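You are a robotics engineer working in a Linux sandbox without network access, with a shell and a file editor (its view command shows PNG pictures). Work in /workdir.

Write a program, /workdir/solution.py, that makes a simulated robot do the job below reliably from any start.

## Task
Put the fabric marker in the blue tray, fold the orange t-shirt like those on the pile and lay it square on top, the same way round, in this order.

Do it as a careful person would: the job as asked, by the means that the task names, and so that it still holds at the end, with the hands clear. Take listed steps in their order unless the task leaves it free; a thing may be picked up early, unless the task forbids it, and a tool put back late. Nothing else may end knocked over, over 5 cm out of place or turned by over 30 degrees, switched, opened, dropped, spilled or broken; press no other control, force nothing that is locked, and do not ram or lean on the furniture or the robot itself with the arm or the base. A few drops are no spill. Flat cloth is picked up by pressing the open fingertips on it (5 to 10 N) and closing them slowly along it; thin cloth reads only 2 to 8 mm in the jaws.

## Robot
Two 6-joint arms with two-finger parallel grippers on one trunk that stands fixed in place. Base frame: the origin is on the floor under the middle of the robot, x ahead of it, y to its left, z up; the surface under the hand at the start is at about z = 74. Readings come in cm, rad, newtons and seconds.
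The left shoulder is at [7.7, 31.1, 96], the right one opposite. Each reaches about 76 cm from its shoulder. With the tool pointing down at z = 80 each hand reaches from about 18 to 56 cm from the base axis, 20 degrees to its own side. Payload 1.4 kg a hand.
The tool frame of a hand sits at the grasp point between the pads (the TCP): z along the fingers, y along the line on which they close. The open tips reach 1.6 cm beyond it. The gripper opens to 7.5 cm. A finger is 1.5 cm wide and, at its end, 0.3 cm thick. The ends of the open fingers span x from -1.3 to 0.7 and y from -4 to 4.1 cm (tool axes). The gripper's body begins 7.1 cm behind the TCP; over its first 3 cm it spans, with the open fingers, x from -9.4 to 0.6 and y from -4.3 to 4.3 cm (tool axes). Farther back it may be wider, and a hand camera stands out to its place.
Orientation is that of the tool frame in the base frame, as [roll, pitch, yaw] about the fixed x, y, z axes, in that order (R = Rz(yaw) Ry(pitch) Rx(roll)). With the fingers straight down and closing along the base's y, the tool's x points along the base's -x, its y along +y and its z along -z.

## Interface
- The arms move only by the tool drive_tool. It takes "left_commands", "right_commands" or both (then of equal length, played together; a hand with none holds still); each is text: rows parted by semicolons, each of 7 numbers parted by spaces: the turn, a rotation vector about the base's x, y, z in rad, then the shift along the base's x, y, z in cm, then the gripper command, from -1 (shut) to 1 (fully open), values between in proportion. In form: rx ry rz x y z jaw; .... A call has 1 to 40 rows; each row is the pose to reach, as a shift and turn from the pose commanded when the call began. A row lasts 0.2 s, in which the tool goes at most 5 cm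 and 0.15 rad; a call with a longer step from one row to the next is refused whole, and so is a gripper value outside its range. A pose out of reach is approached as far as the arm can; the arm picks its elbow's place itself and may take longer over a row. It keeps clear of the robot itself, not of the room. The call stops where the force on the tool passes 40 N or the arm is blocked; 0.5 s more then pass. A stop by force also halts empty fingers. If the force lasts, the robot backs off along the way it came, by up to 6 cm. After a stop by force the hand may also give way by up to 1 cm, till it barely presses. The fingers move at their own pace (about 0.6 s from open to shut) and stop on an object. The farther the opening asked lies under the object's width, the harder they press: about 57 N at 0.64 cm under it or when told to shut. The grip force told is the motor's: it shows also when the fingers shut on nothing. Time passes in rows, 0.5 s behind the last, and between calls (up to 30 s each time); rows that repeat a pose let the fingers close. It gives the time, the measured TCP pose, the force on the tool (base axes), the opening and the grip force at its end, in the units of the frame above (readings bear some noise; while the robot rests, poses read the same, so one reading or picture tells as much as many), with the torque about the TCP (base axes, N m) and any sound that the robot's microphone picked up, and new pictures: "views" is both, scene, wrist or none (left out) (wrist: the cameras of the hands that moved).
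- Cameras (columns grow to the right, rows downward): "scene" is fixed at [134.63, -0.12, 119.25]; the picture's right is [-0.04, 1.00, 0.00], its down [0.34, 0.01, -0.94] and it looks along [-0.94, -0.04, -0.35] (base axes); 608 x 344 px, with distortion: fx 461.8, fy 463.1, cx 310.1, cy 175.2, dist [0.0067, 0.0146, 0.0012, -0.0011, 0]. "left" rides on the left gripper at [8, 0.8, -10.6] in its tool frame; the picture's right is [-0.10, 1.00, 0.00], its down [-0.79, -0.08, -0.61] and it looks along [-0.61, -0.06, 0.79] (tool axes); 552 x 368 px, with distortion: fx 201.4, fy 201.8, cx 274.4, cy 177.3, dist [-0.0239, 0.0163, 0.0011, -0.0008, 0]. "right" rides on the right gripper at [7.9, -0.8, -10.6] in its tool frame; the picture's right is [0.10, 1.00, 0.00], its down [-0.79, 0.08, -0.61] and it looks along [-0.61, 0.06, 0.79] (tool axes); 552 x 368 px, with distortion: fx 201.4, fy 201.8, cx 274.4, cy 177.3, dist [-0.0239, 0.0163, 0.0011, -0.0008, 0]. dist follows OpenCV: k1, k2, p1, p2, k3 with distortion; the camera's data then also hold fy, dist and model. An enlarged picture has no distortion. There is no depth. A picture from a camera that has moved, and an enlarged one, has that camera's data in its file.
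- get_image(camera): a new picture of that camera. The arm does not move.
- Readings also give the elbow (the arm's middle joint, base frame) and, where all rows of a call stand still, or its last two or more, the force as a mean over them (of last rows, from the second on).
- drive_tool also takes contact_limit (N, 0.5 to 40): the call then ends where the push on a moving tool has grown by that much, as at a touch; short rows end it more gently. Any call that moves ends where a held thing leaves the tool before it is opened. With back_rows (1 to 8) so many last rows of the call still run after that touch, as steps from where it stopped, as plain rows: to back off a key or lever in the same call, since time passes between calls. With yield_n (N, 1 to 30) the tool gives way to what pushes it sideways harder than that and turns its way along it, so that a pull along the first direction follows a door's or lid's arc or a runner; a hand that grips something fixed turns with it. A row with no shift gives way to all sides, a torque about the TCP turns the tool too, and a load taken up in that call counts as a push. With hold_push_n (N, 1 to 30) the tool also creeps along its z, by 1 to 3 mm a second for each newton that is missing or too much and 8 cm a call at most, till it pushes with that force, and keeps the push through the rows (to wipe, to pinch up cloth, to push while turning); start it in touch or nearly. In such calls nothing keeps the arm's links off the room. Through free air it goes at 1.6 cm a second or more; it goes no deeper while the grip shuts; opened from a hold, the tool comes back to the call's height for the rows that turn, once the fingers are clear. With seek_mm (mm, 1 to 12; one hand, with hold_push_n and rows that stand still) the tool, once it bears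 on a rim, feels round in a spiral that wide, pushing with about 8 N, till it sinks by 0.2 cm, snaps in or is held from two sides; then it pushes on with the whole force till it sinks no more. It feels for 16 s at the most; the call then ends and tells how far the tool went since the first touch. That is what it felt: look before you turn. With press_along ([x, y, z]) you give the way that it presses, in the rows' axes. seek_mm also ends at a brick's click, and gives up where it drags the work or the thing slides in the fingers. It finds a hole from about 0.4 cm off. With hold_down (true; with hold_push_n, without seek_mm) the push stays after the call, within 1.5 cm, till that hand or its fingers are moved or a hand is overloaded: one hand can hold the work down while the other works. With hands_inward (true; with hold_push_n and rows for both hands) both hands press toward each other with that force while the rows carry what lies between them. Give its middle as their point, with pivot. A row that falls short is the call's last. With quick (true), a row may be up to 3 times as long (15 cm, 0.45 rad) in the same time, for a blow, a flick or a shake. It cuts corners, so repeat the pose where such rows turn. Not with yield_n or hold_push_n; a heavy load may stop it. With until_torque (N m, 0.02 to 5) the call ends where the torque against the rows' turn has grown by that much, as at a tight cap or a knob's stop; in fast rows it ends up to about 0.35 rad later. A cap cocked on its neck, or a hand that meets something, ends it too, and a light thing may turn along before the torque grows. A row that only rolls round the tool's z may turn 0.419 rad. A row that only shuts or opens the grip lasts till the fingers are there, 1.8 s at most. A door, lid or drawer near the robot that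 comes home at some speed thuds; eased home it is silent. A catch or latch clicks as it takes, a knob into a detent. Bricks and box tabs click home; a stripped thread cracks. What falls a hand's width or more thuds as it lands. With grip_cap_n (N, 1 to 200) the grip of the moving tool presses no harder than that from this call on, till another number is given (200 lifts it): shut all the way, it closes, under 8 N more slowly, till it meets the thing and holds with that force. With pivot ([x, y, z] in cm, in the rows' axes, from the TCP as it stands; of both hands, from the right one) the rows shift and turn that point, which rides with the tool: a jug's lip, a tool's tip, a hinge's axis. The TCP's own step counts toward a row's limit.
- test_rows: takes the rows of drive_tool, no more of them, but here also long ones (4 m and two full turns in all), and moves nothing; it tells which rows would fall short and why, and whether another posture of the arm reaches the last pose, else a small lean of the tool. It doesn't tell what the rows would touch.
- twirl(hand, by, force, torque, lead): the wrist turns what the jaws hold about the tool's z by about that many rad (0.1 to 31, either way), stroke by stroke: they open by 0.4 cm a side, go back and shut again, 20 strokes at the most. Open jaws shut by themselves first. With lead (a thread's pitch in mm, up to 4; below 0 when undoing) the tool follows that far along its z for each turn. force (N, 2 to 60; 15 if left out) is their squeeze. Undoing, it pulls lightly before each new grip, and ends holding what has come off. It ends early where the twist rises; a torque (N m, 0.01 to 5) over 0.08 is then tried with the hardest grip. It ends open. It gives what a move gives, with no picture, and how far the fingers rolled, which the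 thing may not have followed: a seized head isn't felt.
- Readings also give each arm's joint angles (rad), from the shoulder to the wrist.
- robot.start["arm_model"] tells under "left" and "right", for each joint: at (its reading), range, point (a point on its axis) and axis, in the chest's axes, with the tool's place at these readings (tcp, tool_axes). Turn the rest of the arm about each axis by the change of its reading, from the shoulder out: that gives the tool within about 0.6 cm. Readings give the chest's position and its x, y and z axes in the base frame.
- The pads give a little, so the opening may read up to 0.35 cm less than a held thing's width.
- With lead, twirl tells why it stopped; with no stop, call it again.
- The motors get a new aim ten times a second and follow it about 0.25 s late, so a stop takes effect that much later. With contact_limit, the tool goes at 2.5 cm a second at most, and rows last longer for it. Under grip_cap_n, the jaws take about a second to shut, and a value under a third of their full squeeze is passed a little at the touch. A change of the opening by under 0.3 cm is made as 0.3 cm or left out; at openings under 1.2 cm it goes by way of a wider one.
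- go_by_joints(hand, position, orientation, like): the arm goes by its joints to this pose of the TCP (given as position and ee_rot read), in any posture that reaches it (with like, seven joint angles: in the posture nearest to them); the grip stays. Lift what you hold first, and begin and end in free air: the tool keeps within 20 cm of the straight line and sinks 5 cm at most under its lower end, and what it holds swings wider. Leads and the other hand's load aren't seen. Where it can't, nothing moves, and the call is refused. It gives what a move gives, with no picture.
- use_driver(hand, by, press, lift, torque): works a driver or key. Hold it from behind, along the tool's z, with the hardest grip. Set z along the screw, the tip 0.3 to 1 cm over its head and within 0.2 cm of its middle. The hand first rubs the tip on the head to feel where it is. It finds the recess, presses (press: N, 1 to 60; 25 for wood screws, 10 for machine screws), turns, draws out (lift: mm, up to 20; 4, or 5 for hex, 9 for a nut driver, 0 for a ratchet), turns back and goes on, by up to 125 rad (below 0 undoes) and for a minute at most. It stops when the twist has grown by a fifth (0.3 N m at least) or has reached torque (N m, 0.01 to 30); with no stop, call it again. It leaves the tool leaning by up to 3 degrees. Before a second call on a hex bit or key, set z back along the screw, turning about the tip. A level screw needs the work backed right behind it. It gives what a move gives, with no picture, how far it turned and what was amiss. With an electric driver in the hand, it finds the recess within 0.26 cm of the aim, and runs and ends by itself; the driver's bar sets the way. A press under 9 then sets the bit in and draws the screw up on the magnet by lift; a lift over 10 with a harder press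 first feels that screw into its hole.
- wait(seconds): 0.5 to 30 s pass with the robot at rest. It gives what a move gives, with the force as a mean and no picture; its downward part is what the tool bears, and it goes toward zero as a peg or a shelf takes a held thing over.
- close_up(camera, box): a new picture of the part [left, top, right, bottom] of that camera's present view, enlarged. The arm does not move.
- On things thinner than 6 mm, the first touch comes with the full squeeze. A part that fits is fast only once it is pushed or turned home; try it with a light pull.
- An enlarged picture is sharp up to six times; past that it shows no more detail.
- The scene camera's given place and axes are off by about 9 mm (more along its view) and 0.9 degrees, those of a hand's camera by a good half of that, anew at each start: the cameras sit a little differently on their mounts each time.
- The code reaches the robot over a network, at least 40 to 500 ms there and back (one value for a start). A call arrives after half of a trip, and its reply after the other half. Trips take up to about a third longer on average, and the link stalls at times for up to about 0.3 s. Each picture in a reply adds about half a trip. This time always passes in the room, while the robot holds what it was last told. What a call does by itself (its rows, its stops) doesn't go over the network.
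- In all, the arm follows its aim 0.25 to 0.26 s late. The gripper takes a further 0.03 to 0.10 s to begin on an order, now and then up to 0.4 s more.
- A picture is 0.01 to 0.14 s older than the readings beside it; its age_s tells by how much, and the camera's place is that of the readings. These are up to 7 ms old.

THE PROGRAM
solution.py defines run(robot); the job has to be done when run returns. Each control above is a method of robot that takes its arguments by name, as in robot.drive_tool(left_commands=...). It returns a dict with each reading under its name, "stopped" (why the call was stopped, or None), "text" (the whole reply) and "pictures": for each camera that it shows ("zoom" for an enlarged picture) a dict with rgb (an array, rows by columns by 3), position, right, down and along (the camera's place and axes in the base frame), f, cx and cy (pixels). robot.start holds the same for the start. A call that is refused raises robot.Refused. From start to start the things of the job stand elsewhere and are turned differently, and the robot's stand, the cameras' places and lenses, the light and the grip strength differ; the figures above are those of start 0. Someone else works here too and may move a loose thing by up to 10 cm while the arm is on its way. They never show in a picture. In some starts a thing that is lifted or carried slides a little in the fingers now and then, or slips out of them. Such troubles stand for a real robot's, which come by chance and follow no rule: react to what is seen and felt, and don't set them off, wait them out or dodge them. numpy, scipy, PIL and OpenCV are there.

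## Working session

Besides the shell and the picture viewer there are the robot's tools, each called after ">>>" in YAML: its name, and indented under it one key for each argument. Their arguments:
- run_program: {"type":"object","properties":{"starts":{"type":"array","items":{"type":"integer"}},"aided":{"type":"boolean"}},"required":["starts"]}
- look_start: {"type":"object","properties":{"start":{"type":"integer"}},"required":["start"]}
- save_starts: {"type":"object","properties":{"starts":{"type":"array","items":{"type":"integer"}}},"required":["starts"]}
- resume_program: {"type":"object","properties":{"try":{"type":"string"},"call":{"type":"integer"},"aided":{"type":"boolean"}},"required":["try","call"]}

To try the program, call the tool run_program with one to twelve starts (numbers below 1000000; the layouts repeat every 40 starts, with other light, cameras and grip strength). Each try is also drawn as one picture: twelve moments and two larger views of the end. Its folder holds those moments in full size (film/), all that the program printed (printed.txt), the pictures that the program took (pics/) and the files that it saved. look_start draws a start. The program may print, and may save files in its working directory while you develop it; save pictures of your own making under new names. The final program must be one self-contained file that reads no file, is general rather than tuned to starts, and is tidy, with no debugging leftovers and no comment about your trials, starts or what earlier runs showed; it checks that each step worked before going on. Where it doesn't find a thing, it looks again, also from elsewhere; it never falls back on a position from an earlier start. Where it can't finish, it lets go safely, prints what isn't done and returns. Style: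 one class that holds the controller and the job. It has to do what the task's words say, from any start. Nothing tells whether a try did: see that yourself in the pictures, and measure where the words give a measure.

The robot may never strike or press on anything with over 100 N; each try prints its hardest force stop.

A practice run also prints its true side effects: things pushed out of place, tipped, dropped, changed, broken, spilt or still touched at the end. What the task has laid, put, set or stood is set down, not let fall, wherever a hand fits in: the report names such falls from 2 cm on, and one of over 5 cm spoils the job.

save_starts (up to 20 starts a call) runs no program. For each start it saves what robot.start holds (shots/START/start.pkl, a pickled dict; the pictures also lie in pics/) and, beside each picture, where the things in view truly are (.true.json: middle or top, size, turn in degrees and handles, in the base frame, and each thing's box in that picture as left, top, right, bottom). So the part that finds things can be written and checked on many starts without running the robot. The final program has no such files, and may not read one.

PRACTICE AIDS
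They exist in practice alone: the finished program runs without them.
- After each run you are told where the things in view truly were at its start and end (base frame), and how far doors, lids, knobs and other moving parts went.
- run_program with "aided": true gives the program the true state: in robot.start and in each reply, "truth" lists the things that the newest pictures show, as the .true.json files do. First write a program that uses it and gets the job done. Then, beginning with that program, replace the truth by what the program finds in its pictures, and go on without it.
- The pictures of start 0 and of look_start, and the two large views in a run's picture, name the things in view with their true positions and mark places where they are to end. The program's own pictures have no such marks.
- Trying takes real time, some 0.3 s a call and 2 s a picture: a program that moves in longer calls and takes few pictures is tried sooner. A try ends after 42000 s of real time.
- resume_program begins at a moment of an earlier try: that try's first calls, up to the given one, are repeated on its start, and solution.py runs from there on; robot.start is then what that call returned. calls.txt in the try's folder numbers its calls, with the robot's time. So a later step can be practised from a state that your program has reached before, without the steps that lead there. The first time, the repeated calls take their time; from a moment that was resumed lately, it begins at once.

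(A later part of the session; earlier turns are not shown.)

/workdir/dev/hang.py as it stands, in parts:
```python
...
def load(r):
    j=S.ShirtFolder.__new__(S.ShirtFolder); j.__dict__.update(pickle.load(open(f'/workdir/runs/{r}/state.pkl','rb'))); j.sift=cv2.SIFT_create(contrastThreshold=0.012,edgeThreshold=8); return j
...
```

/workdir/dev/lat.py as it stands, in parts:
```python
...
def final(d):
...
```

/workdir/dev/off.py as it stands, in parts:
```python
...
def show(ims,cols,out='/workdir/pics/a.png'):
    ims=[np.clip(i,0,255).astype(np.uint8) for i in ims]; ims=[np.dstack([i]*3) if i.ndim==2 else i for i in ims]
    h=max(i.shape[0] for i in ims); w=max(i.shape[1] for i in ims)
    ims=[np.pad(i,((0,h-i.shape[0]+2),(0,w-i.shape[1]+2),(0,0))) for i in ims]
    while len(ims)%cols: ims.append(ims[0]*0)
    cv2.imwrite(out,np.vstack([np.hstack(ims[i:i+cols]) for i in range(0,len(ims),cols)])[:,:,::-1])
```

>>> save_starts:
  starts: [264,265,266,267,268,269,270,272,273,274,275,276]

```text
shots/264: start.pkl, pics/000_scene.true.json, pics/000_right.true.json, pics/000_left.true.json
shots/265: start.pkl, pics/000_scene.true.json, pics/000_right.true.json, pics/000_left.true.json
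shots/266: start.pkl, pics/000_scene.true.json, pics/000_right.true.json, pics/000_left.true.json
shots/267: start.pkl, pics/000_scene.true.json, pics/000_right.true.json, pics/000_left.true.json
shots/268: start.pkl, pics/000_scene.true.json, pics/000_right.true.json, pics/000_left.true.json
shots/269: start.pkl, pics/000_scene.true.json, pics/000_right.true.json, pics/000_left.true.json
shots/270: start.pkl, pics/000_scene.true.json, pics/000_right.true.json, pics/000_left.true.json
shots/272: start.pkl, pics/000_scene.true.json, pics/000_right.true.json, pics/000_left.true.json
shots/273: start.pkl, pics/000_scene.true.json, pics/000_right.true.json, pics/000_left.true.json
shots/274: start.pkl, pics/000_scene.true.json, pics/000_right.true.json, pics/000_left.true.json
shots/275: start.pkl, pics/000_scene.true.json, pics/000_right.true.json, pics/000_left.true.json
shots/276: start.pkl, pics/000_scene.true.json, pics/000_right.true.json, pics/000_left.true.json
```

```bash
cd /workdir/dev; export OMP_NUM_THREADS=1 OPENBLAS_NUM_THREADS=1; cmp ../solution.py final_058.py && echo same; python3 judge.py 058; cp ../pics/a.png ../pics/j058.png; cd ../runs; for k in 266 269; do echo "== $k"; awk '{printf "%s:%s ", $2, substr($4,1,3)}' 058_start$k/calls.txt; echo; done
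```

```text
same
058_start264 pile u -12.4 11.3 v -9.6 9.2 | with shirt u -10.9 11.6 v -9.6 9.0 | top +3.5 like 0.87 off +1.2 +0.5
058_start265 pile u -12.2 11.4 v -9.2 9.2 | with shirt u -10.8 12.7 v -9.2 8.7 | top +3.8 like 0.91 off +1.5 +0.0
058_start266 pile u -11.7 11.3 v -9.1 9.0 | with shirt u -11.0 12.1 v -8.6 10.1 | top +4.5 like 0.89 off +1.2 +0.5
058_start267 pile u -12.8 11.3 v -9.7 9.3 | with shirt u -11.0 12.1 v -10.5 9.3 | top +3.2 like 0.88 off +1.2 +0.2
058_start268 pile u -11.8 11.3 v -9.2 9.1 | with shirt u -10.8 12.1 v -9.1 9.6 | top +3.5 like 0.86 off +1.2 +0.2
058_start269 pile u -11.7 11.3 v -9.3 9.2 | with shirt u -11.1 12.3 v -9.6 11.0 | top +3.5 like 0.85 off +1.5 -0.2
058_start270 pile u -11.4 11.5 v -9.2 9.2 | with shirt u -11.0 12.8 v -9.6 8.9 | top +3.8 like 0.87 off +0.5 +0.0
058_start272 pile u -11.5 11.2 v -9.0 9.0 | with shirt u -10.8 12.0 v -8.8 9.0 | top +3.5 like 0.89 off +1.5 +0.5
058_start273 pile u -11.7 11.5 v -9.2 9.2 | with shirt u -11.0 12.0 v -10.1 10.3 | top +2.8 like 0.89 off +1.5 +1.0
058_start274 pile u -11.5 11.2 v -9.4 9.4 | with shirt u -10.8 12.1 v -9.3 9.2 | top +3.2 like 0.92 off +1.8 +0.0
058_start275 pile u -12.8 11.9 v -9.4 9.2 | with shirt u -11.3 11.7 v -9.6 9.2 | top +3.2 like 0.95 off +1.2 +0.8
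058_start276 pile u -11.3 11.2 v -9.0 9.2 | with shirt u -11.0 12.2 v -8.5 11.0 | top +3.8 like 0.86 off +1.2 +1.2
== 266
4.3:dri 4.4:get 4.5:get 9.0:dri 9.1:get 9.2:get 13.5:dri 13.6:get 13.7:get 18.6:dri 18.7:get 18.8:get 22.5:dri 22.6:get 22.7:get 22.9:clo 23.0:clo 40.5:dri 40.6:get 42.2:dri 44.6:dri 46.0:dri 48.0:dri 48.0:get 52.8:dri 52.8:clo 53.0:clo 58.0:dri 58.1:get 59.8:dri 62.2:dri 63.6:dri 65.0:dri 72.2:dri 74.6:dri 76.6:dri 78.4:dri 78.5:get 82.9:dri 82.9:clo 83.1:clo 90.0:dri 90.0:get 91.5:dri 93.9:dri 95.3:dri 96.7:dri 105.2:dri 105.3:clo 108.0:dri 110.0:dri 111.8:dri 111.8:get 116.8:dri 116.9:clo 117.0:clo 124.0:dri 124.1:get 124.6:get 125.1:tes 125.2:tes 125.3:tes 128.1:dri 128.9:dri 142.7:dri 144.2:dri 145.6:dri 151.8:dri 157.6:dri 159.8:dri 165.1:dri 166.9:dri 168.8:dri 173.2:dri 173.3:get 180.7:dri 180.8:get 181.2:get 181.8:clo 186.0:dri 187.8:dri 197.4:dri 198.9:dri 202.4:dri 207.5:dri 211.8:dri 214.2:dri 216.4:dri 222.7:dri 225.5:dri 225.6:get 231.7:dri 231.8:get 236.0:dri 236.1:clo 
== 269
4.3:dri 4.5:get 4.8:get 9.5:dri 9.6:get 9.9:get 14.4:dri 14.6:get 14.9:get 20.0:dri 20.2:get 20.5:get 24.4:dri 24.7:get 25.0:get 25.2:clo 25.5:clo 43.7:dri 44.7:dri 46.8:dri 47.0:get 53.4:dri 53.5:clo 53.8:clo 59.3:dri 59.5:get 60.2:get 65.1:dri 65.3:get 66.0:get 70.8:dri 71.0:get 71.6:get 77.0:dri 77.2:get 77.9:get 82.0:dri 82.2:get 82.8:get 83.5:clo 83.8:clo 88.7:dri 88.9:get 91.0:dri 93.5:dri 95.0:dri 96.6:dri 101.0:dri 103.6:dri 105.7:dri 107.7:dri 107.8:get 112.4:dri 112.5:clo 112.8:clo 119.9:dri 120.1:get 122.0:dri 124.5:dri 126.1:dri 127.6:dri 133.9:dri 134.1:clo 136.9:dri 139.1:dri 141.1:dri 141.2:get 147.4:dri 147.7:clo 147.9:clo 154.9:dri 155.1:get 155.6:get 156.2:tes 156.4:tes 156.6:tes 159.5:dri 160.4:dri 170.0:dri 171.7:dri 173.3:dri 179.5:dri 185.0:dri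 187.4:dri 192.8:dri 194.8:dri 196.7:dri 201.3:dri 201.5:get 209.0:dri 209.2:get 209.8:get 210.2:clo 214.6:dri 216.5:dri 226.2:dri 228.0:dri 231.6:dri 236.8:dri 241.1:dri 243.7:dri 246.0:dri 252.2:dri 255.1:dri 255.3:get 261.4:dri 261.6:get 265.8:dri 266.1:clo 
```

View /workdir/pics/j058.png

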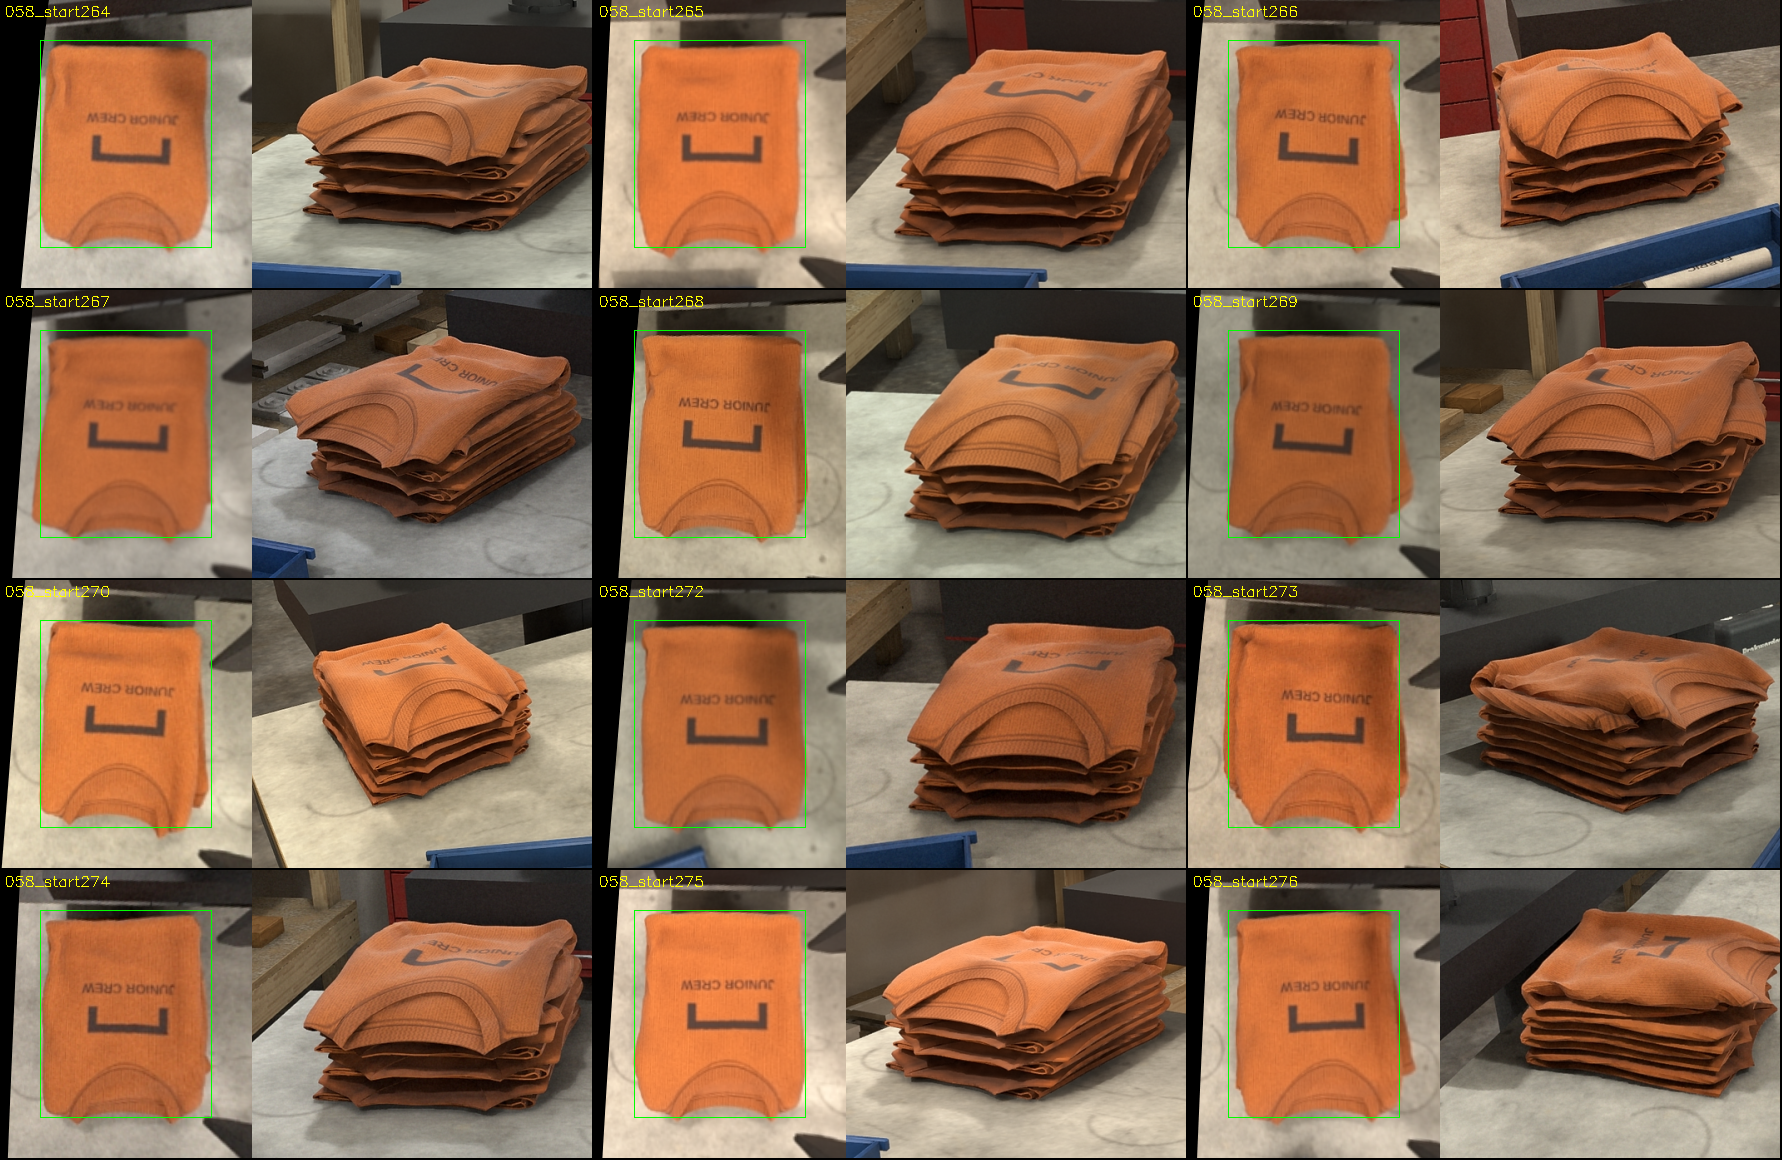

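```bash
cd /workdir/dev; export OMP_NUM_THREADS=1 OPENBLAS_NUM_THREADS=1; python3 lat.py 058; cp ../pics/a.png ../pics/l058.png; python3 - <<'E'
from lat import *
for r in ('056','058'):
  for d in sorted(glob.glob(f'/workdir/runs/{r}_*')):
    j,F,s=final(d); e=np.array([[s['v'][abs(s['u']-u)<.5].min(),s['v'][abs(s['u']-u)<.5].max()] for u in (1.5,5,10,15,21,28,35,40)])
    if r=='058': print(os.path.basename(d),'a%.3f'%s['angle'],'R',e[:,0].round(1),'L',e[:,1].round(1))
import cv2
ims=[]
for k,names in ((266,['019_left','024_left','029_left']),(269,None)):
    fs=sorted(glob.glob(f'/workdir/runs/058_start{k}/pics/*.png'))[15:20]; print([os.path.basename(f) for f in fs])
    for f in fs:
        im=cv2.resize(cv2.imread(f)[...,::-1],(380,253),interpolation=cv2.INTER_AREA); cv2.putText(im,f'{k} '+os.path.basename(f),(4,14),0,.5,(255,0,255),1); ims.append(im)
show(ims,5,'/workdir/pics/b.png')
E
```

```text
                   y   ang    c0    c1    nR    nL    mR    mL    fR    fL    u0    u1    sw    sR    sL
058_start264   -30.5  -7.0  -3.1   4.7  -9.2   8.6  -9.5   9.0  -9.5   9.0 -11.2  11.3  17.5  -8.4  10.0
058_start265   -37.8  -1.0  -1.6   6.2  -8.9   8.7  -9.0   8.8  -9.0   9.1 -11.5  11.9  17.5  -8.2   9.3
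058_start266   -37.5   0.0  -1.4   6.6  -8.5   8.8  -8.2  10.0  -8.2  10.5 -10.8  12.2  17.9  -8.4  10.3
058_start267   -34.0  -9.0  -2.7   4.0  -9.5   8.1 -10.2   8.8 -10.7   8.9 -12.1  10.9  17.0  -8.0   9.0
058_start268   -28.8  -4.0  -2.2   4.3  -9.0   8.7  -9.2   9.4  -9.3   9.7 -11.3  11.5  17.3  -8.2   9.2
058_start269   -34.1   2.0  -2.3   6.1  -8.4   8.5  -9.0  10.4  -9.3  11.1 -12.4  10.7  17.5  -8.3   9.0
058_start270   -35.7   4.0  -1.5   5.1  -9.2   8.0  -9.8   8.4 -10.2   8.5 -11.1  12.6  17.3  -7.9   9.9
058_start272   -28.6  -1.0  -3.0   5.0  -8.9   8.2  -8.8   8.5  -8.7   8.9 -11.3  11.6  17.2  -8.2   9.5
058_start273   -30.2   4.0  -2.8   5.7  -9.7   9.2  -9.9  10.4 -10.0  10.4 -11.8  11.2  18.3  -8.8  10.0
058_start274   -34.7   1.0  -2.0   5.2  -9.1   8.3  -9.7   8.8  -9.7   8.9 -11.7  11.2  17.5  -8.6   9.3
058_start275   -36.0   0.0  -1.5   5.0  -8.5   8.5  -9.2   8.8  -9.5   9.0 -12.2  10.8  17.3  -8.1   9.1
058_start276   -30.2   0.0  -3.3   4.5  -9.3   8.2  -9.3   9.7  -9.3  10.5 -12.2  11.2  17.5  -8.4   9.8
median         -34.0   0.0  -2.3   5.1  -9.0   8.5  -9.3   8.9  -9.4   9.1 -11.6  11.3  17.5  -8.3   9.4
058_start264 a0.765 R [-8.3 -8.3 -8.4 -8.8 -8.8 -8.5 -8.4 -8.1] L [9.8 8.9 8.1 8.  8.7 8.6 8.6 8.5]
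058_start265 a0.760 R [-7.8 -8.1 -8.5 -8.7 -8.9 -8.6 -8.2 -7.4] L [9.3 8.7 8.5 8.4 8.6 8.8 8.4 7.5]
058_start266 a0.790 R [-8.2 -8.2 -8.4 -8.8 -9.2 -8.7 -8.4 -7.2] L [10.3  9.3  8.5  8.3  8.8  8.8  8.4  7.7]
058_start267 a0.765 R [-7.8 -7.9 -8.1 -8.4 -8.5 -8.3 -8.  -8.1] L [9.  8.6 8.  7.9 8.4 8.3 8.5 7.9]
058_start268 a0.775 R [-7.9 -8.1 -8.2 -8.7 -8.8 -8.5 -8.3 -7.9] L [9.2 8.9 8.1 7.8 8.5 8.4 8.5 8.4]
058_start269 a0.750 R [-8.  -8.1 -8.4 -8.8 -8.8 -8.3 -8.1 -7.9] L [9.  8.6 7.5 7.5 8.4 8.7 8.7 7.5]
058_start270 a0.775 R [-7.8 -7.8 -7.9 -8.2 -8.7 -8.4 -8.2 -8.1] L [9.9 8.7 8.  7.7 8.5 8.4 8.6 8. ]
058_start272 a0.765 R [-8.1 -8.2 -8.2 -8.5 -8.5 -8.2 -8.4 -8.3] L [9.5 8.6 8.4 7.8 8.3 8.6 8.4 8.3]
058_start273 a0.770 R [-8.4 -8.7 -9.  -9.1 -9.2 -8.9 -8.2 -6.9] L [10.   9.7  8.9  9.   9.1  9.   8.7  8.4]
058_start274 a0.755 R [-8.5 -8.4 -8.5 -8.7 -8.7 -8.6 -8.4 -8.3] L [9.3 8.4 8.  8.5 8.5 8.7 8.6 7.5]
058_start275 a0.775 R [-7.9 -8.1 -8.4 -8.5 -8.8 -8.5 -8.5 -8.1] L [9.1 8.6 8.1 7.8 8.4 8.4 8.5 7.9]
058_start276 a0.765 R [-8.4 -8.3 -8.4 -8.7 -8.7 -8.6 -8.2 -7.4] L [9.8 9.  8.4 8.3 8.5 8.6 8.6 7.4]
['022_left.png', '028_left.png', '031_zoom.png', '032_zoom.png', '035_left.png']
['026_right.png', '029_zoom.png', '030_zoom.png', '033_left.png', '034_right.png']
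```

View /workdir/pics/b.png

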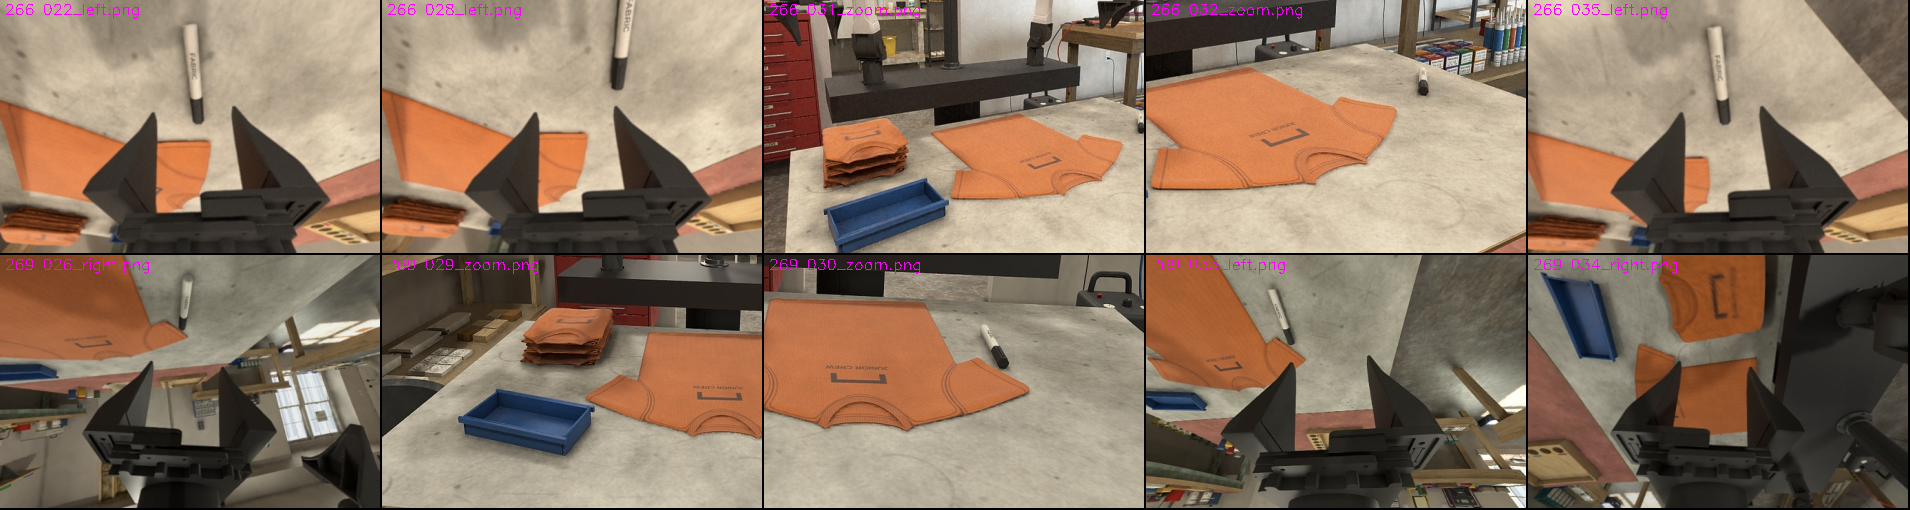

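View /workdir/pics/l058.png

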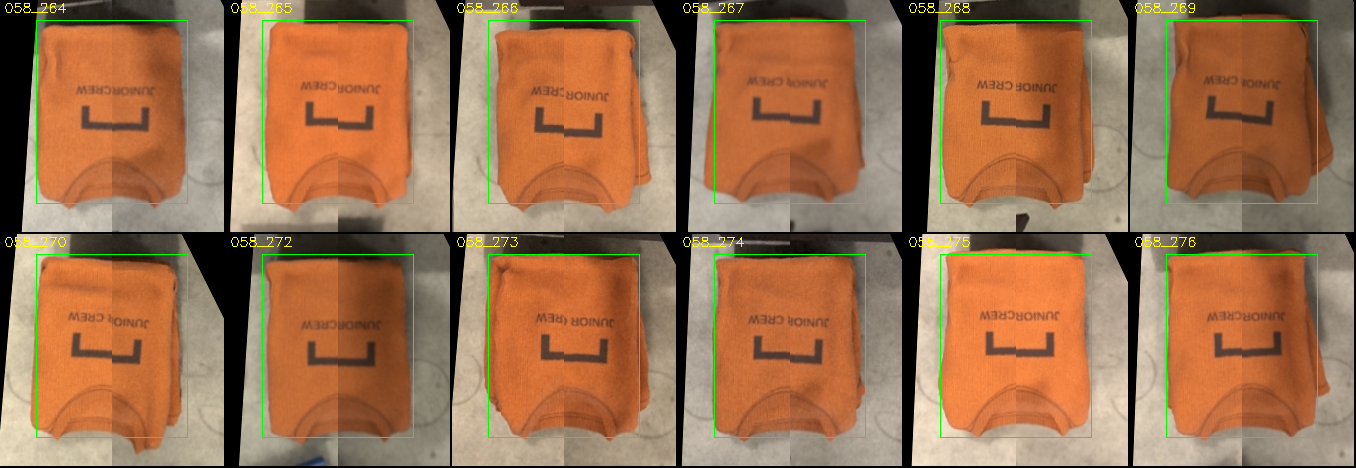

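```bash
cd /workdir/dev; export OMP_NUM_THREADS=1; sed -n '/^fold_onto_pile/,$p' ../runs/050_start137/out.txt | cut -c1-170 | head -12; cat > mine.py <<'E'
from hang import *
import glob,os
np.set_printoptions(precision=1,suppress=True,linewidth=220)
rows=[]
for a in ('039','046','049','050'):
  for d in sorted(glob.glob(f'/workdir/runs/{a}*')):
    c='/tmp/r_'+os.path.basename(d)+'.pkl'
    if not os.path.exists(c): continue
    r,x,var=pickle.load(open(c,'rb')); var=eval(var); L=open(d+'/out.txt').read().split('\n'); i=next(k for k,l in enumerate(L) if l.startswith('fold_onto'))
    P=lambda l:[(np.array(m[0].split(),float),float(m[1])) for m in re.findall(r'\| [lr] \[(.*?)\] d\[.*?\] a\d+ w([\d.]+)',l)]
    A=lambda l:[int(m) for m in re.findall(r' a(\d+) w',l)]
    F=[l for l in L[i+1:] if l.startswith('fold_onto')]; pin=[l for l in L[i:] if l.startswith('pinch') and len(P(l))==2][-1]
    st=[P(l) for l in [pin]+F]; sp=[np.linalg.norm(s[0][0]-s[1][0]) for s in st]; dz=[s[0][0][2]-s[1][0][2] for s in st]
    if len(sp)<5: continue
    rows.append((r,x[2],x[3],x[11],st[0][0][1],st[0][1][1],st[2][0][1],st[2][1][1],sp[0],*(np.array(sp[1:3]+sp[-2:])-sp[0]),dz[1],dz[2],dz[-2],A(F[1])[0],x[0],x[1]))
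N='hemL hemR fL wl wr wl2 wr2 sp lift top arc end dzl dzt dza lean y ang'.split()
print(' '*13,' '.join(n.rjust(5) for n in N))
for r in sorted(rows,key=lambda r:r[1]): print(r[0].ljust(13),' '.join(('%5.2f' if 3<=i<7 else '%5.1f')%v for i,v in enumerate(r[1:])))
X=np.array([r[1:] for r in rows]); C=np.corrcoef(X.T)
for k in range(3): print(('corr '+N[k]).ljust(13),' '.join('%5.2f'%v for v in C[k]))
E
python3 mine.py
```

```text
fold_onto_pile:1310 t=160.1 real=1793 | l [38.6 8.3 82.8] d[-0.1 0.2 -0.1] a0 w4.91 Fz1 | r [48.6 -3.2 82.6] d[-0.2 -0.1 -0.3] a1 w4.95 Fz-0
pinch:1167 t=161.9 real=1820 | l [40. 6.6 77. ] d[ 0. -0.1 0.1] a0 w4.91 Fz1 | r [47. -1.8 76. ] d[-0.5 -0.1 -0.9] a1 w4.95 Fz-0
press:1161 t=171.5 real=2324 | l [39.6 6.8 74.5] d[-0.4 0.1 -0. ] a1 w0.86 Fz13 | r [47.5 -1.8 74.7] d[-0. -0.1 0.1] a1 w0.74 Fz9
pinch:1174 t=173.2 real=2426 | l [39.9 6.8 75.4] d[-0.1 0.1 -0.1] a0 w0.78 Fz-1 | r [47.7 -1.5 76.3] d[0.3 0.2 0.8] a0 w0.74 Fz-1
fold_onto_pile:1315 t=176.6 real=2615 | l [39.9 6.7 99. ] d[ 0. -0.1 -0.2] a0 w0.74 Fz-1 | r [47.7 -1.5 99.2] d[ 0. 0.4 -0. ] a16 w0.70 Fz-1
fold_onto_pile:1323 t=181.6 real=2866 | l [ 42.7 -30.6 102.8] d[-0.1 0. -0.3] a17 w0.74 Fz0 | r [ 43.2 -41.9 103.2] d[-0.1 0.4 0.1] a19 w0.66 Fz-2
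fold_onto_pile:1330 t=185.8 real=3135 | l [ 27.3 -32. 84.4] d[ 0.3 -0.2 0.2] a6 w0.43 Fz0 | r [ 27.4 -43.4 84.1] d[-0.1 0.2 -0. ] a1 w0.66 Fz-0
fold_onto_pile:1333 t=188.3 real=3335 | l [ 21.8 -32.4 82.1] d[ 0.8 -0.4 0.2] a2 w0.43 Fz1 | r [ 22.1 -43.6 82. ] d[0.6 0.3 0.1] a7 w0.66 Fz2
let_go:1193 t=190.2 real=3438 | l [ 22.2 -31.9 90.7] d[-0.1 0. -0.2] a5 w2.22 Fz-1 | r [ 23.2 -43.8 91.2] d[0.4 0.1 0.3] a5 w2.15 Fz-1
look_at_pile:1340 t=196.9 real=3459 | l [27.1 45. 99.1] d[ 0.1 -0. 0.1] a0 w7.49 Fz-1 | r [ 26.9 -43.6 99.3] d[0.3 0.1 0.3] a1 w7.45 Fz-0
look_at_pile:1345 t=199.7 real=3468 | r [ 29.8 -34.6 103.3] d[0.3 0.1 0.3] a7 w7.45 Fz0
  > sight right 0.1
               hemL  hemR    fL    wl    wr   wl2   wr2    sp  lift   top   arc   end   dzl   dzt   dza  lean     y   ang
039_start201   -1.9  -7.0  10.1  0.51  0.47  0.49  0.45  10.2   0.0   0.1  -0.1  -0.1   0.7  -0.6  -0.1  36.0 -35.8  -1.0
049_start137   -1.5  -1.1   6.8  0.47  0.59  0.47  0.59  10.5  -1.1  -0.9  -0.6  -1.0   0.4  -0.6  -0.1  19.0 -37.2   2.0
049_start124   -1.4  -2.7   7.5  0.51  0.69  0.48  0.68  10.7   0.3   0.3   0.3  -0.0   0.8  -0.8   1.4  16.0 -36.6   0.0
049_start157   -1.3  -3.3   9.1  0.79  0.68  0.50  0.65  10.5   0.2   0.3   0.3   0.3   0.2   0.1   0.6  10.0 -36.0  10.0
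050_start157   -1.0  -1.7   7.2  0.50  0.68  0.50  0.68  10.9   0.4   0.5   0.7   0.6   0.9  -0.2   0.4   8.0 -36.0  10.0
050_start123   -0.9  -1.8   9.7  0.53  0.51  0.51  0.48  11.5  -0.1  -0.3  -0.4   0.5   1.1  -1.8   0.1  19.0 -32.2  -2.0
050_start151   -0.7  -1.4   8.1  0.58  0.54  0.50  0.53  10.4   0.1  -0.3   0.4   0.5   1.0   0.4  -0.2  21.0 -37.3   0.0
049_start134   -0.4   0.6   8.0  0.54  0.54  0.51  0.53  10.2   0.1   0.1   0.3   0.0   1.0   0.0   0.2  19.0 -37.1   3.0
046_start218   -0.3  -1.2   7.6  0.50  0.61  0.50  0.61   9.8  -0.4  -0.2  -0.1  -0.2   0.6  -0.3   0.5  23.0 -35.9   5.0
049_start155   -0.2  -1.7   8.8  0.49  0.76  0.49  0.74   9.8   0.1  -0.4   0.1   0.2   0.4  -0.4  -0.4  21.0 -36.0   0.0
050_start127   -0.0  -2.4   9.6  0.61  0.51  0.54  0.45  10.8   0.4  -0.2   0.2   0.3   0.2  -0.8   0.6  17.0 -36.8  -2.0
039_start202   -0.0  -3.7   6.4  0.43  0.51  0.41  0.51  10.1   0.6   0.6   0.7   0.8   1.0  -0.2   0.9  19.0 -37.2   6.0
046_start213    0.1  -4.0   7.2  0.84  0.62  0.51  0.57  10.2   0.1   0.1   0.2  -0.2   0.4  -0.4   1.1   5.0 -31.5   1.0
046_start220    0.2  -0.6   8.5  0.61  0.53  0.53  0.50  10.6  -0.1  -0.4   0.0  -0.2   0.1  -0.6   0.0  15.0 -33.3  -5.0
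046_start219    0.2  -1.7   9.0  0.55  0.67  0.53  0.65  10.5   0.1  -0.3  -0.1   0.0   0.0  -0.7   0.5  26.0 -32.8  -7.0
046_start216    0.2  -0.1   6.3  0.48  0.65  0.48  0.65  10.3  -0.2  -0.3   0.1  -0.2   0.8   0.1   0.0  10.0 -35.1   6.0
049_start123    0.5  -4.4  10.7  0.51  0.55  0.48  0.55  12.2  -0.2  -0.2  -0.8  -0.2   1.0  -4.2   0.2  15.0 -32.2  -2.0
049_start127    0.6  -1.1   7.9  0.51  0.77  0.51  0.74  10.0  -0.3  -0.8  -0.5  -0.2  -0.3  -0.9   0.6  20.0 -36.8  -2.0
049_start122    0.6   1.3   7.9  0.53  0.55  0.49  0.51  10.4  -0.8  -0.6  -0.7  -0.6   0.3  -0.6   0.3  17.0 -37.2   6.0
050_start122    0.7  -1.9   8.9  0.52  0.61  0.51  0.55  11.0   0.0  -0.2   0.2   0.2   1.0  -0.3   0.6  14.0 -37.2   6.0
049_start151    0.8  -0.9   7.8  0.59  0.62  0.46  0.51  10.8   0.5   0.0   0.2   0.1   0.6   0.0   0.6  20.0 -37.3   0.0
039_start210    1.2  -1.5   8.3  0.72  0.74  0.48  0.72  10.6   0.2   0.0   0.4   0.4   0.6  -0.4  -0.1  24.0 -34.4  -5.0
049_start146    1.3  -6.9   9.1  0.81  0.54  0.45  0.51  10.5   0.2  -0.0   0.2  -0.0   0.8  -0.2   0.7  20.0 -37.5   0.0
046_start243    1.3  -2.9   8.5  0.53  0.59  0.49  0.56  11.8  -0.0  -0.6  -1.0  -0.2   1.0  -0.8   2.3  22.0 -32.2  -2.0
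050_start203    1.5  -3.4  10.9  0.53  0.53  0.49  0.49  11.5   0.3  -0.5   0.1   0.7   0.7  -1.2   0.8  15.0 -32.2  -2.0
050_start145    1.6  -4.4   9.7  0.59  0.70  0.56  0.67  10.5   0.3  -0.2   0.2   0.1   0.0  -0.3   0.7  26.0 -37.8  -1.0
050_start146    1.6  -5.4   9.5  0.51  0.78  0.48  0.75  11.5   0.1  -0.3   0.4   0.6   0.6   0.2   0.4  21.0 -37.5   0.0
039_start204    1.8  -2.9   8.5  0.52  0.54  0.49  0.53  10.0   1.0   0.8   0.5   0.7   1.1   0.0   1.3  33.0 -36.6   0.0
049_start135    1.8  -1.0   9.7  0.43  0.61  0.41  0.58  11.5  -0.0   0.0   0.0   0.0   0.6  -0.1   0.3   8.0 -31.3   5.0
046_start221    2.2   0.4   9.5  0.70  0.62  0.70  0.42  10.6   0.5   0.3   0.5   0.6   0.9   0.4   0.5  14.0 -34.2  -2.0
046_start214    2.2  -0.2   6.8  0.62  0.81  0.50  0.78  10.1   0.1   0.3   0.4   0.4   0.0   0.2   0.2  16.0 -37.1   3.0
049_start145    2.3  -3.5  10.5  0.44  0.53  0.42  0.52   9.9  -0.3  -0.3  -0.0  -0.1   0.8   0.4   0.6  30.0 -37.8  -1.0
039_start208    2.4  -7.5   9.5  0.57  0.78  0.54  0.73  10.8   0.7   0.6   0.4   0.6   0.7  -0.7   0.1  24.0 -33.3   3.0
046_start215    2.5  -3.4   8.5  0.53  0.61  0.53  0.61  10.7   0.4   0.3   0.3   0.3   0.8   0.0   1.1  16.0 -31.3   5.0
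050_start135    2.7  -3.6   9.1  0.46  0.61  0.46  0.61  11.8   0.0  -0.0  -0.3  -0.2   0.6   0.1   0.4   8.0 -31.3   5.0
039_start200    2.9  -0.2  10.5  0.43  0.57  0.41  0.54  10.7   0.5   0.6   0.5   0.7   0.6  -0.1   0.3  14.0 -32.4   1.0
039_start205    2.9  -0.3  10.8  0.44  0.50  0.42  0.48  11.2   0.4   0.1   0.3   0.3   1.0  -0.1   0.5  18.0 -32.0  -5.0
050_start134    3.0  -4.2  10.1  0.78  0.82  0.49  0.53  11.4   0.2   0.3   0.3   0.0   0.5  -1.0   0.2  17.0 -37.1   3.0
039_start211    3.5  -3.2   9.9  0.50  0.59  0.48  0.56  12.2   0.6   0.3   0.5   0.6   0.4   0.3   0.0  30.0 -32.7  -5.0
050_start243    3.5  -2.9  12.6  0.76  0.66  0.73  0.40  12.1   0.3   0.1  -0.2   0.4   0.1  -2.1   0.8  15.0 -32.2  -2.0
039_start206    3.5  -0.9   8.3  0.76  0.63  0.49  0.59  10.2   0.7   0.8   0.7   0.7   0.6   0.4   0.3  27.0 -35.1   5.0
046_start217    3.6  -0.6  10.4  0.70  0.76  0.69  0.73  10.4   0.6   0.4   0.7   0.7  -0.4  -0.8   0.3  24.0 -37.2   2.0
046_start222    4.1   0.5   9.1  0.84  0.65  0.49  0.61  10.9   0.5   0.3   0.5   0.5  -0.9  -0.3   0.8   0.0 -30.4   3.0
046_start212    4.1  -2.0   8.2  0.52  0.70  0.46  0.67  10.3   0.5   0.2   0.6   0.5   0.2   0.0   0.2  13.0 -30.0   0.0
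039_start209    4.9  -2.6  10.5  0.68  0.84  0.68  0.84  11.7   1.0   0.8   0.7   0.8   1.1   0.8   0.2  10.0 -32.7   3.0
039_start207    5.2  -4.6  10.1  0.78  0.61  0.45  0.48  11.7   0.7   0.6   0.5   0.8   0.2  -0.8   0.4  32.0 -36.8  -2.0
039_start203    5.4  -5.5  13.0  0.49  0.73  0.46  0.69  12.0   0.6   0.7  -0.1   0.7   0.9   0.8   2.4  19.0 -32.2  -2.0
050_start137    5.8  -5.7   9.2  0.78  0.74  0.74  0.66  11.4  -0.1  -0.1  -0.0  -0.2  -0.2  -0.4   0.3  17.0 -37.2   2.0
corr hemL      1.00 -0.14  0.52  0.31  0.37  0.28  0.16  0.44  0.49  0.45  0.28  0.41 -0.26  0.21  0.18 -0.01  0.31 -0.12
corr hemR     -0.14  1.00 -0.34 -0.13 -0.09 -0.01 -0.04 -0.30 -0.20 -0.17  0.05 -0.08 -0.16  0.14 -0.21 -0.32  0.05  0.10
corr fL        0.52 -0.34  1.00  0.10  0.02  0.24 -0.20  0.61  0.32  0.19 -0.06  0.33 -0.00 -0.21  0.17  0.14  0.32 -0.40
```

```bash
cd /workdir; ls runs | tail -5; ls src dev; wc -l src/*.py solution.py; cmp solution.py dev/final_058.py && echo same; cat dev/mkpb.py
```

```text
058_start272
058_start273
058_start274
058_start275
058_start276
dev:
arms.npy
ba.py
ba2.py
ba3.py
body.npy
build.sh
c1.py
cast.py
cor.py
d_log.py
d_series.py
d_stat.py
d_survey.py
d_sway.py
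d_tuck.py
dry.py
e1.py
e10.py
e2.py
e3.py
e4.py
e5.py
e6.py
e7.py
e8.py
e9.py
ed.py
errs.pkl
errs.py
errs15.pkl
errs2.pkl
fake.py
fin.py
final_027.py
final_035.py
final_047.py
final_053.py
final_056.py
final_058.py
fit.py
fx.py
gap.py
h1.py
hang.py
hem.py
judge.py
k.py
keys.py
kin2.py
lat.py
lean.py
lib.py
links.py
m1.py
m10.py
m11.py
m12.py
m13.py
m2.py
m3.py
m4.py
m5.py
m6.py
m7.py
m8.py
m9.py
mine.py
mk.py
mkpb.py
off.py
p163.py
p7.py
pbtab.py
pe.py
pfit.py
pfit2.py
pfit3.py
piles.pkl
probe.py
pw.py
reg.py
reg2.py
rel.py
remap.py
resurvey.py
sag.pkl
sag.py
sag2.py
sag3.py
sag4.py
sag5.py
sag_old.pkl
series.py
sheet.py
side.py
skew.py
slv.py
sol_039.py
src_026
src_046
st.py
strips.py
sw2.py
sw3.py
sw4.py
t1.py
t146.py
t_find.py
tab.py
tips.py
tipview.py
top.py
tops.py
trk.py
tv.py
var.py

src:
a_base.py
b_see.py
c_find.py
d_marker.py
e_fold.py
f_run.py
   370 src/a_base.py
   374 src/b_see.py
   242 src/c_find.py
   188 src/d_marker.py
   238 src/e_fold.py
    44 src/f_run.py
  1456 solution.py
  2912 total
same
"""mkpb.py : dev build whose fold takes parameters from VAR, keyed by the start's readings"""
import pickle,sys,glob,numpy as np
def build(variants,extra=''):
    src=''.join(open(f).read() for f in sorted(glob.glob('/workdir/src/*.py')))
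    def sub(a,b):
        nonlocal src
        assert src.count(a)==1,a
        src=src.replace(a,b)
    sub('    PRESS = 8.5 ','    LIFT=8; LAY=8; DROP=3; START=3.1; CROSS=0.5; SHIFT=0.6; GAPE=5.0; RPITCH=0.42\n    PRESS = 8.5 ')
    sub('/ 2 - 0.5\n        edges','/ 2 - self.CROSS\n        edges')
    sub('facing, t) for t in eased(8)])','facing, t) for t in eased(self.LIFT)])')
    sub('/ 2 + 3.1) + leftward * 0.6','/ 2 + self.START) + leftward * self.SHIFT')
    sub('pile["angle"], 1) for t in eased(3)]','pile["angle"], 1) for t in eased(self.DROP)]')
    sub('arc(0.9 * t) for t in eased(8)','arc(0.9 * t) for t in eased(self.LAY)')
    sub('facing), 5.0','facing), self.GAPE'); sub('"right": 0.42}','"right": self.RPITCH}')
    keys={}
    for k in variants:
        st=pickle.load(open(f'/workdir/shots/{k}/start.pkl','rb')); keys[k]=[*st['left_position'],*st['right_position'],*st['pictures']['scene']['position']]
    tail=f"\nKEYS={ {k:[float(x) for x in v] for k,v in keys.items()} }\nVAR={variants}\n"+'''def which(robot):
    s=robot.start; v=np.array([*s["left_position"],*s["right_position"],*s["pictures"]["scene"]["position"]])
    return min(KEYS,key=lambda k:np.abs(v-KEYS[k]).sum())
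'''
    log=open('/workdir/dev/d_log.py').read().replace('SHOTS={3:24,6:14,7:17}','SHOTS={}')
    open('/workdir/solution.py','w').write(src+log+extra+tail); compile(src+log+extra+tail,'s','exec')
def pb(starts,F,sign=1):
    g=np.array([1,1,-1,1,1,1,-1,-1,-1,1,-1]); M=np.array([np.roll(g,i) for i in range(11)]+[-np.ones(11,int)])*sign
    return {k:{a:b for f,m in zip(F,row) for a,b in f[int(m>0)].items()} for k,row in zip(starts,M)}
```

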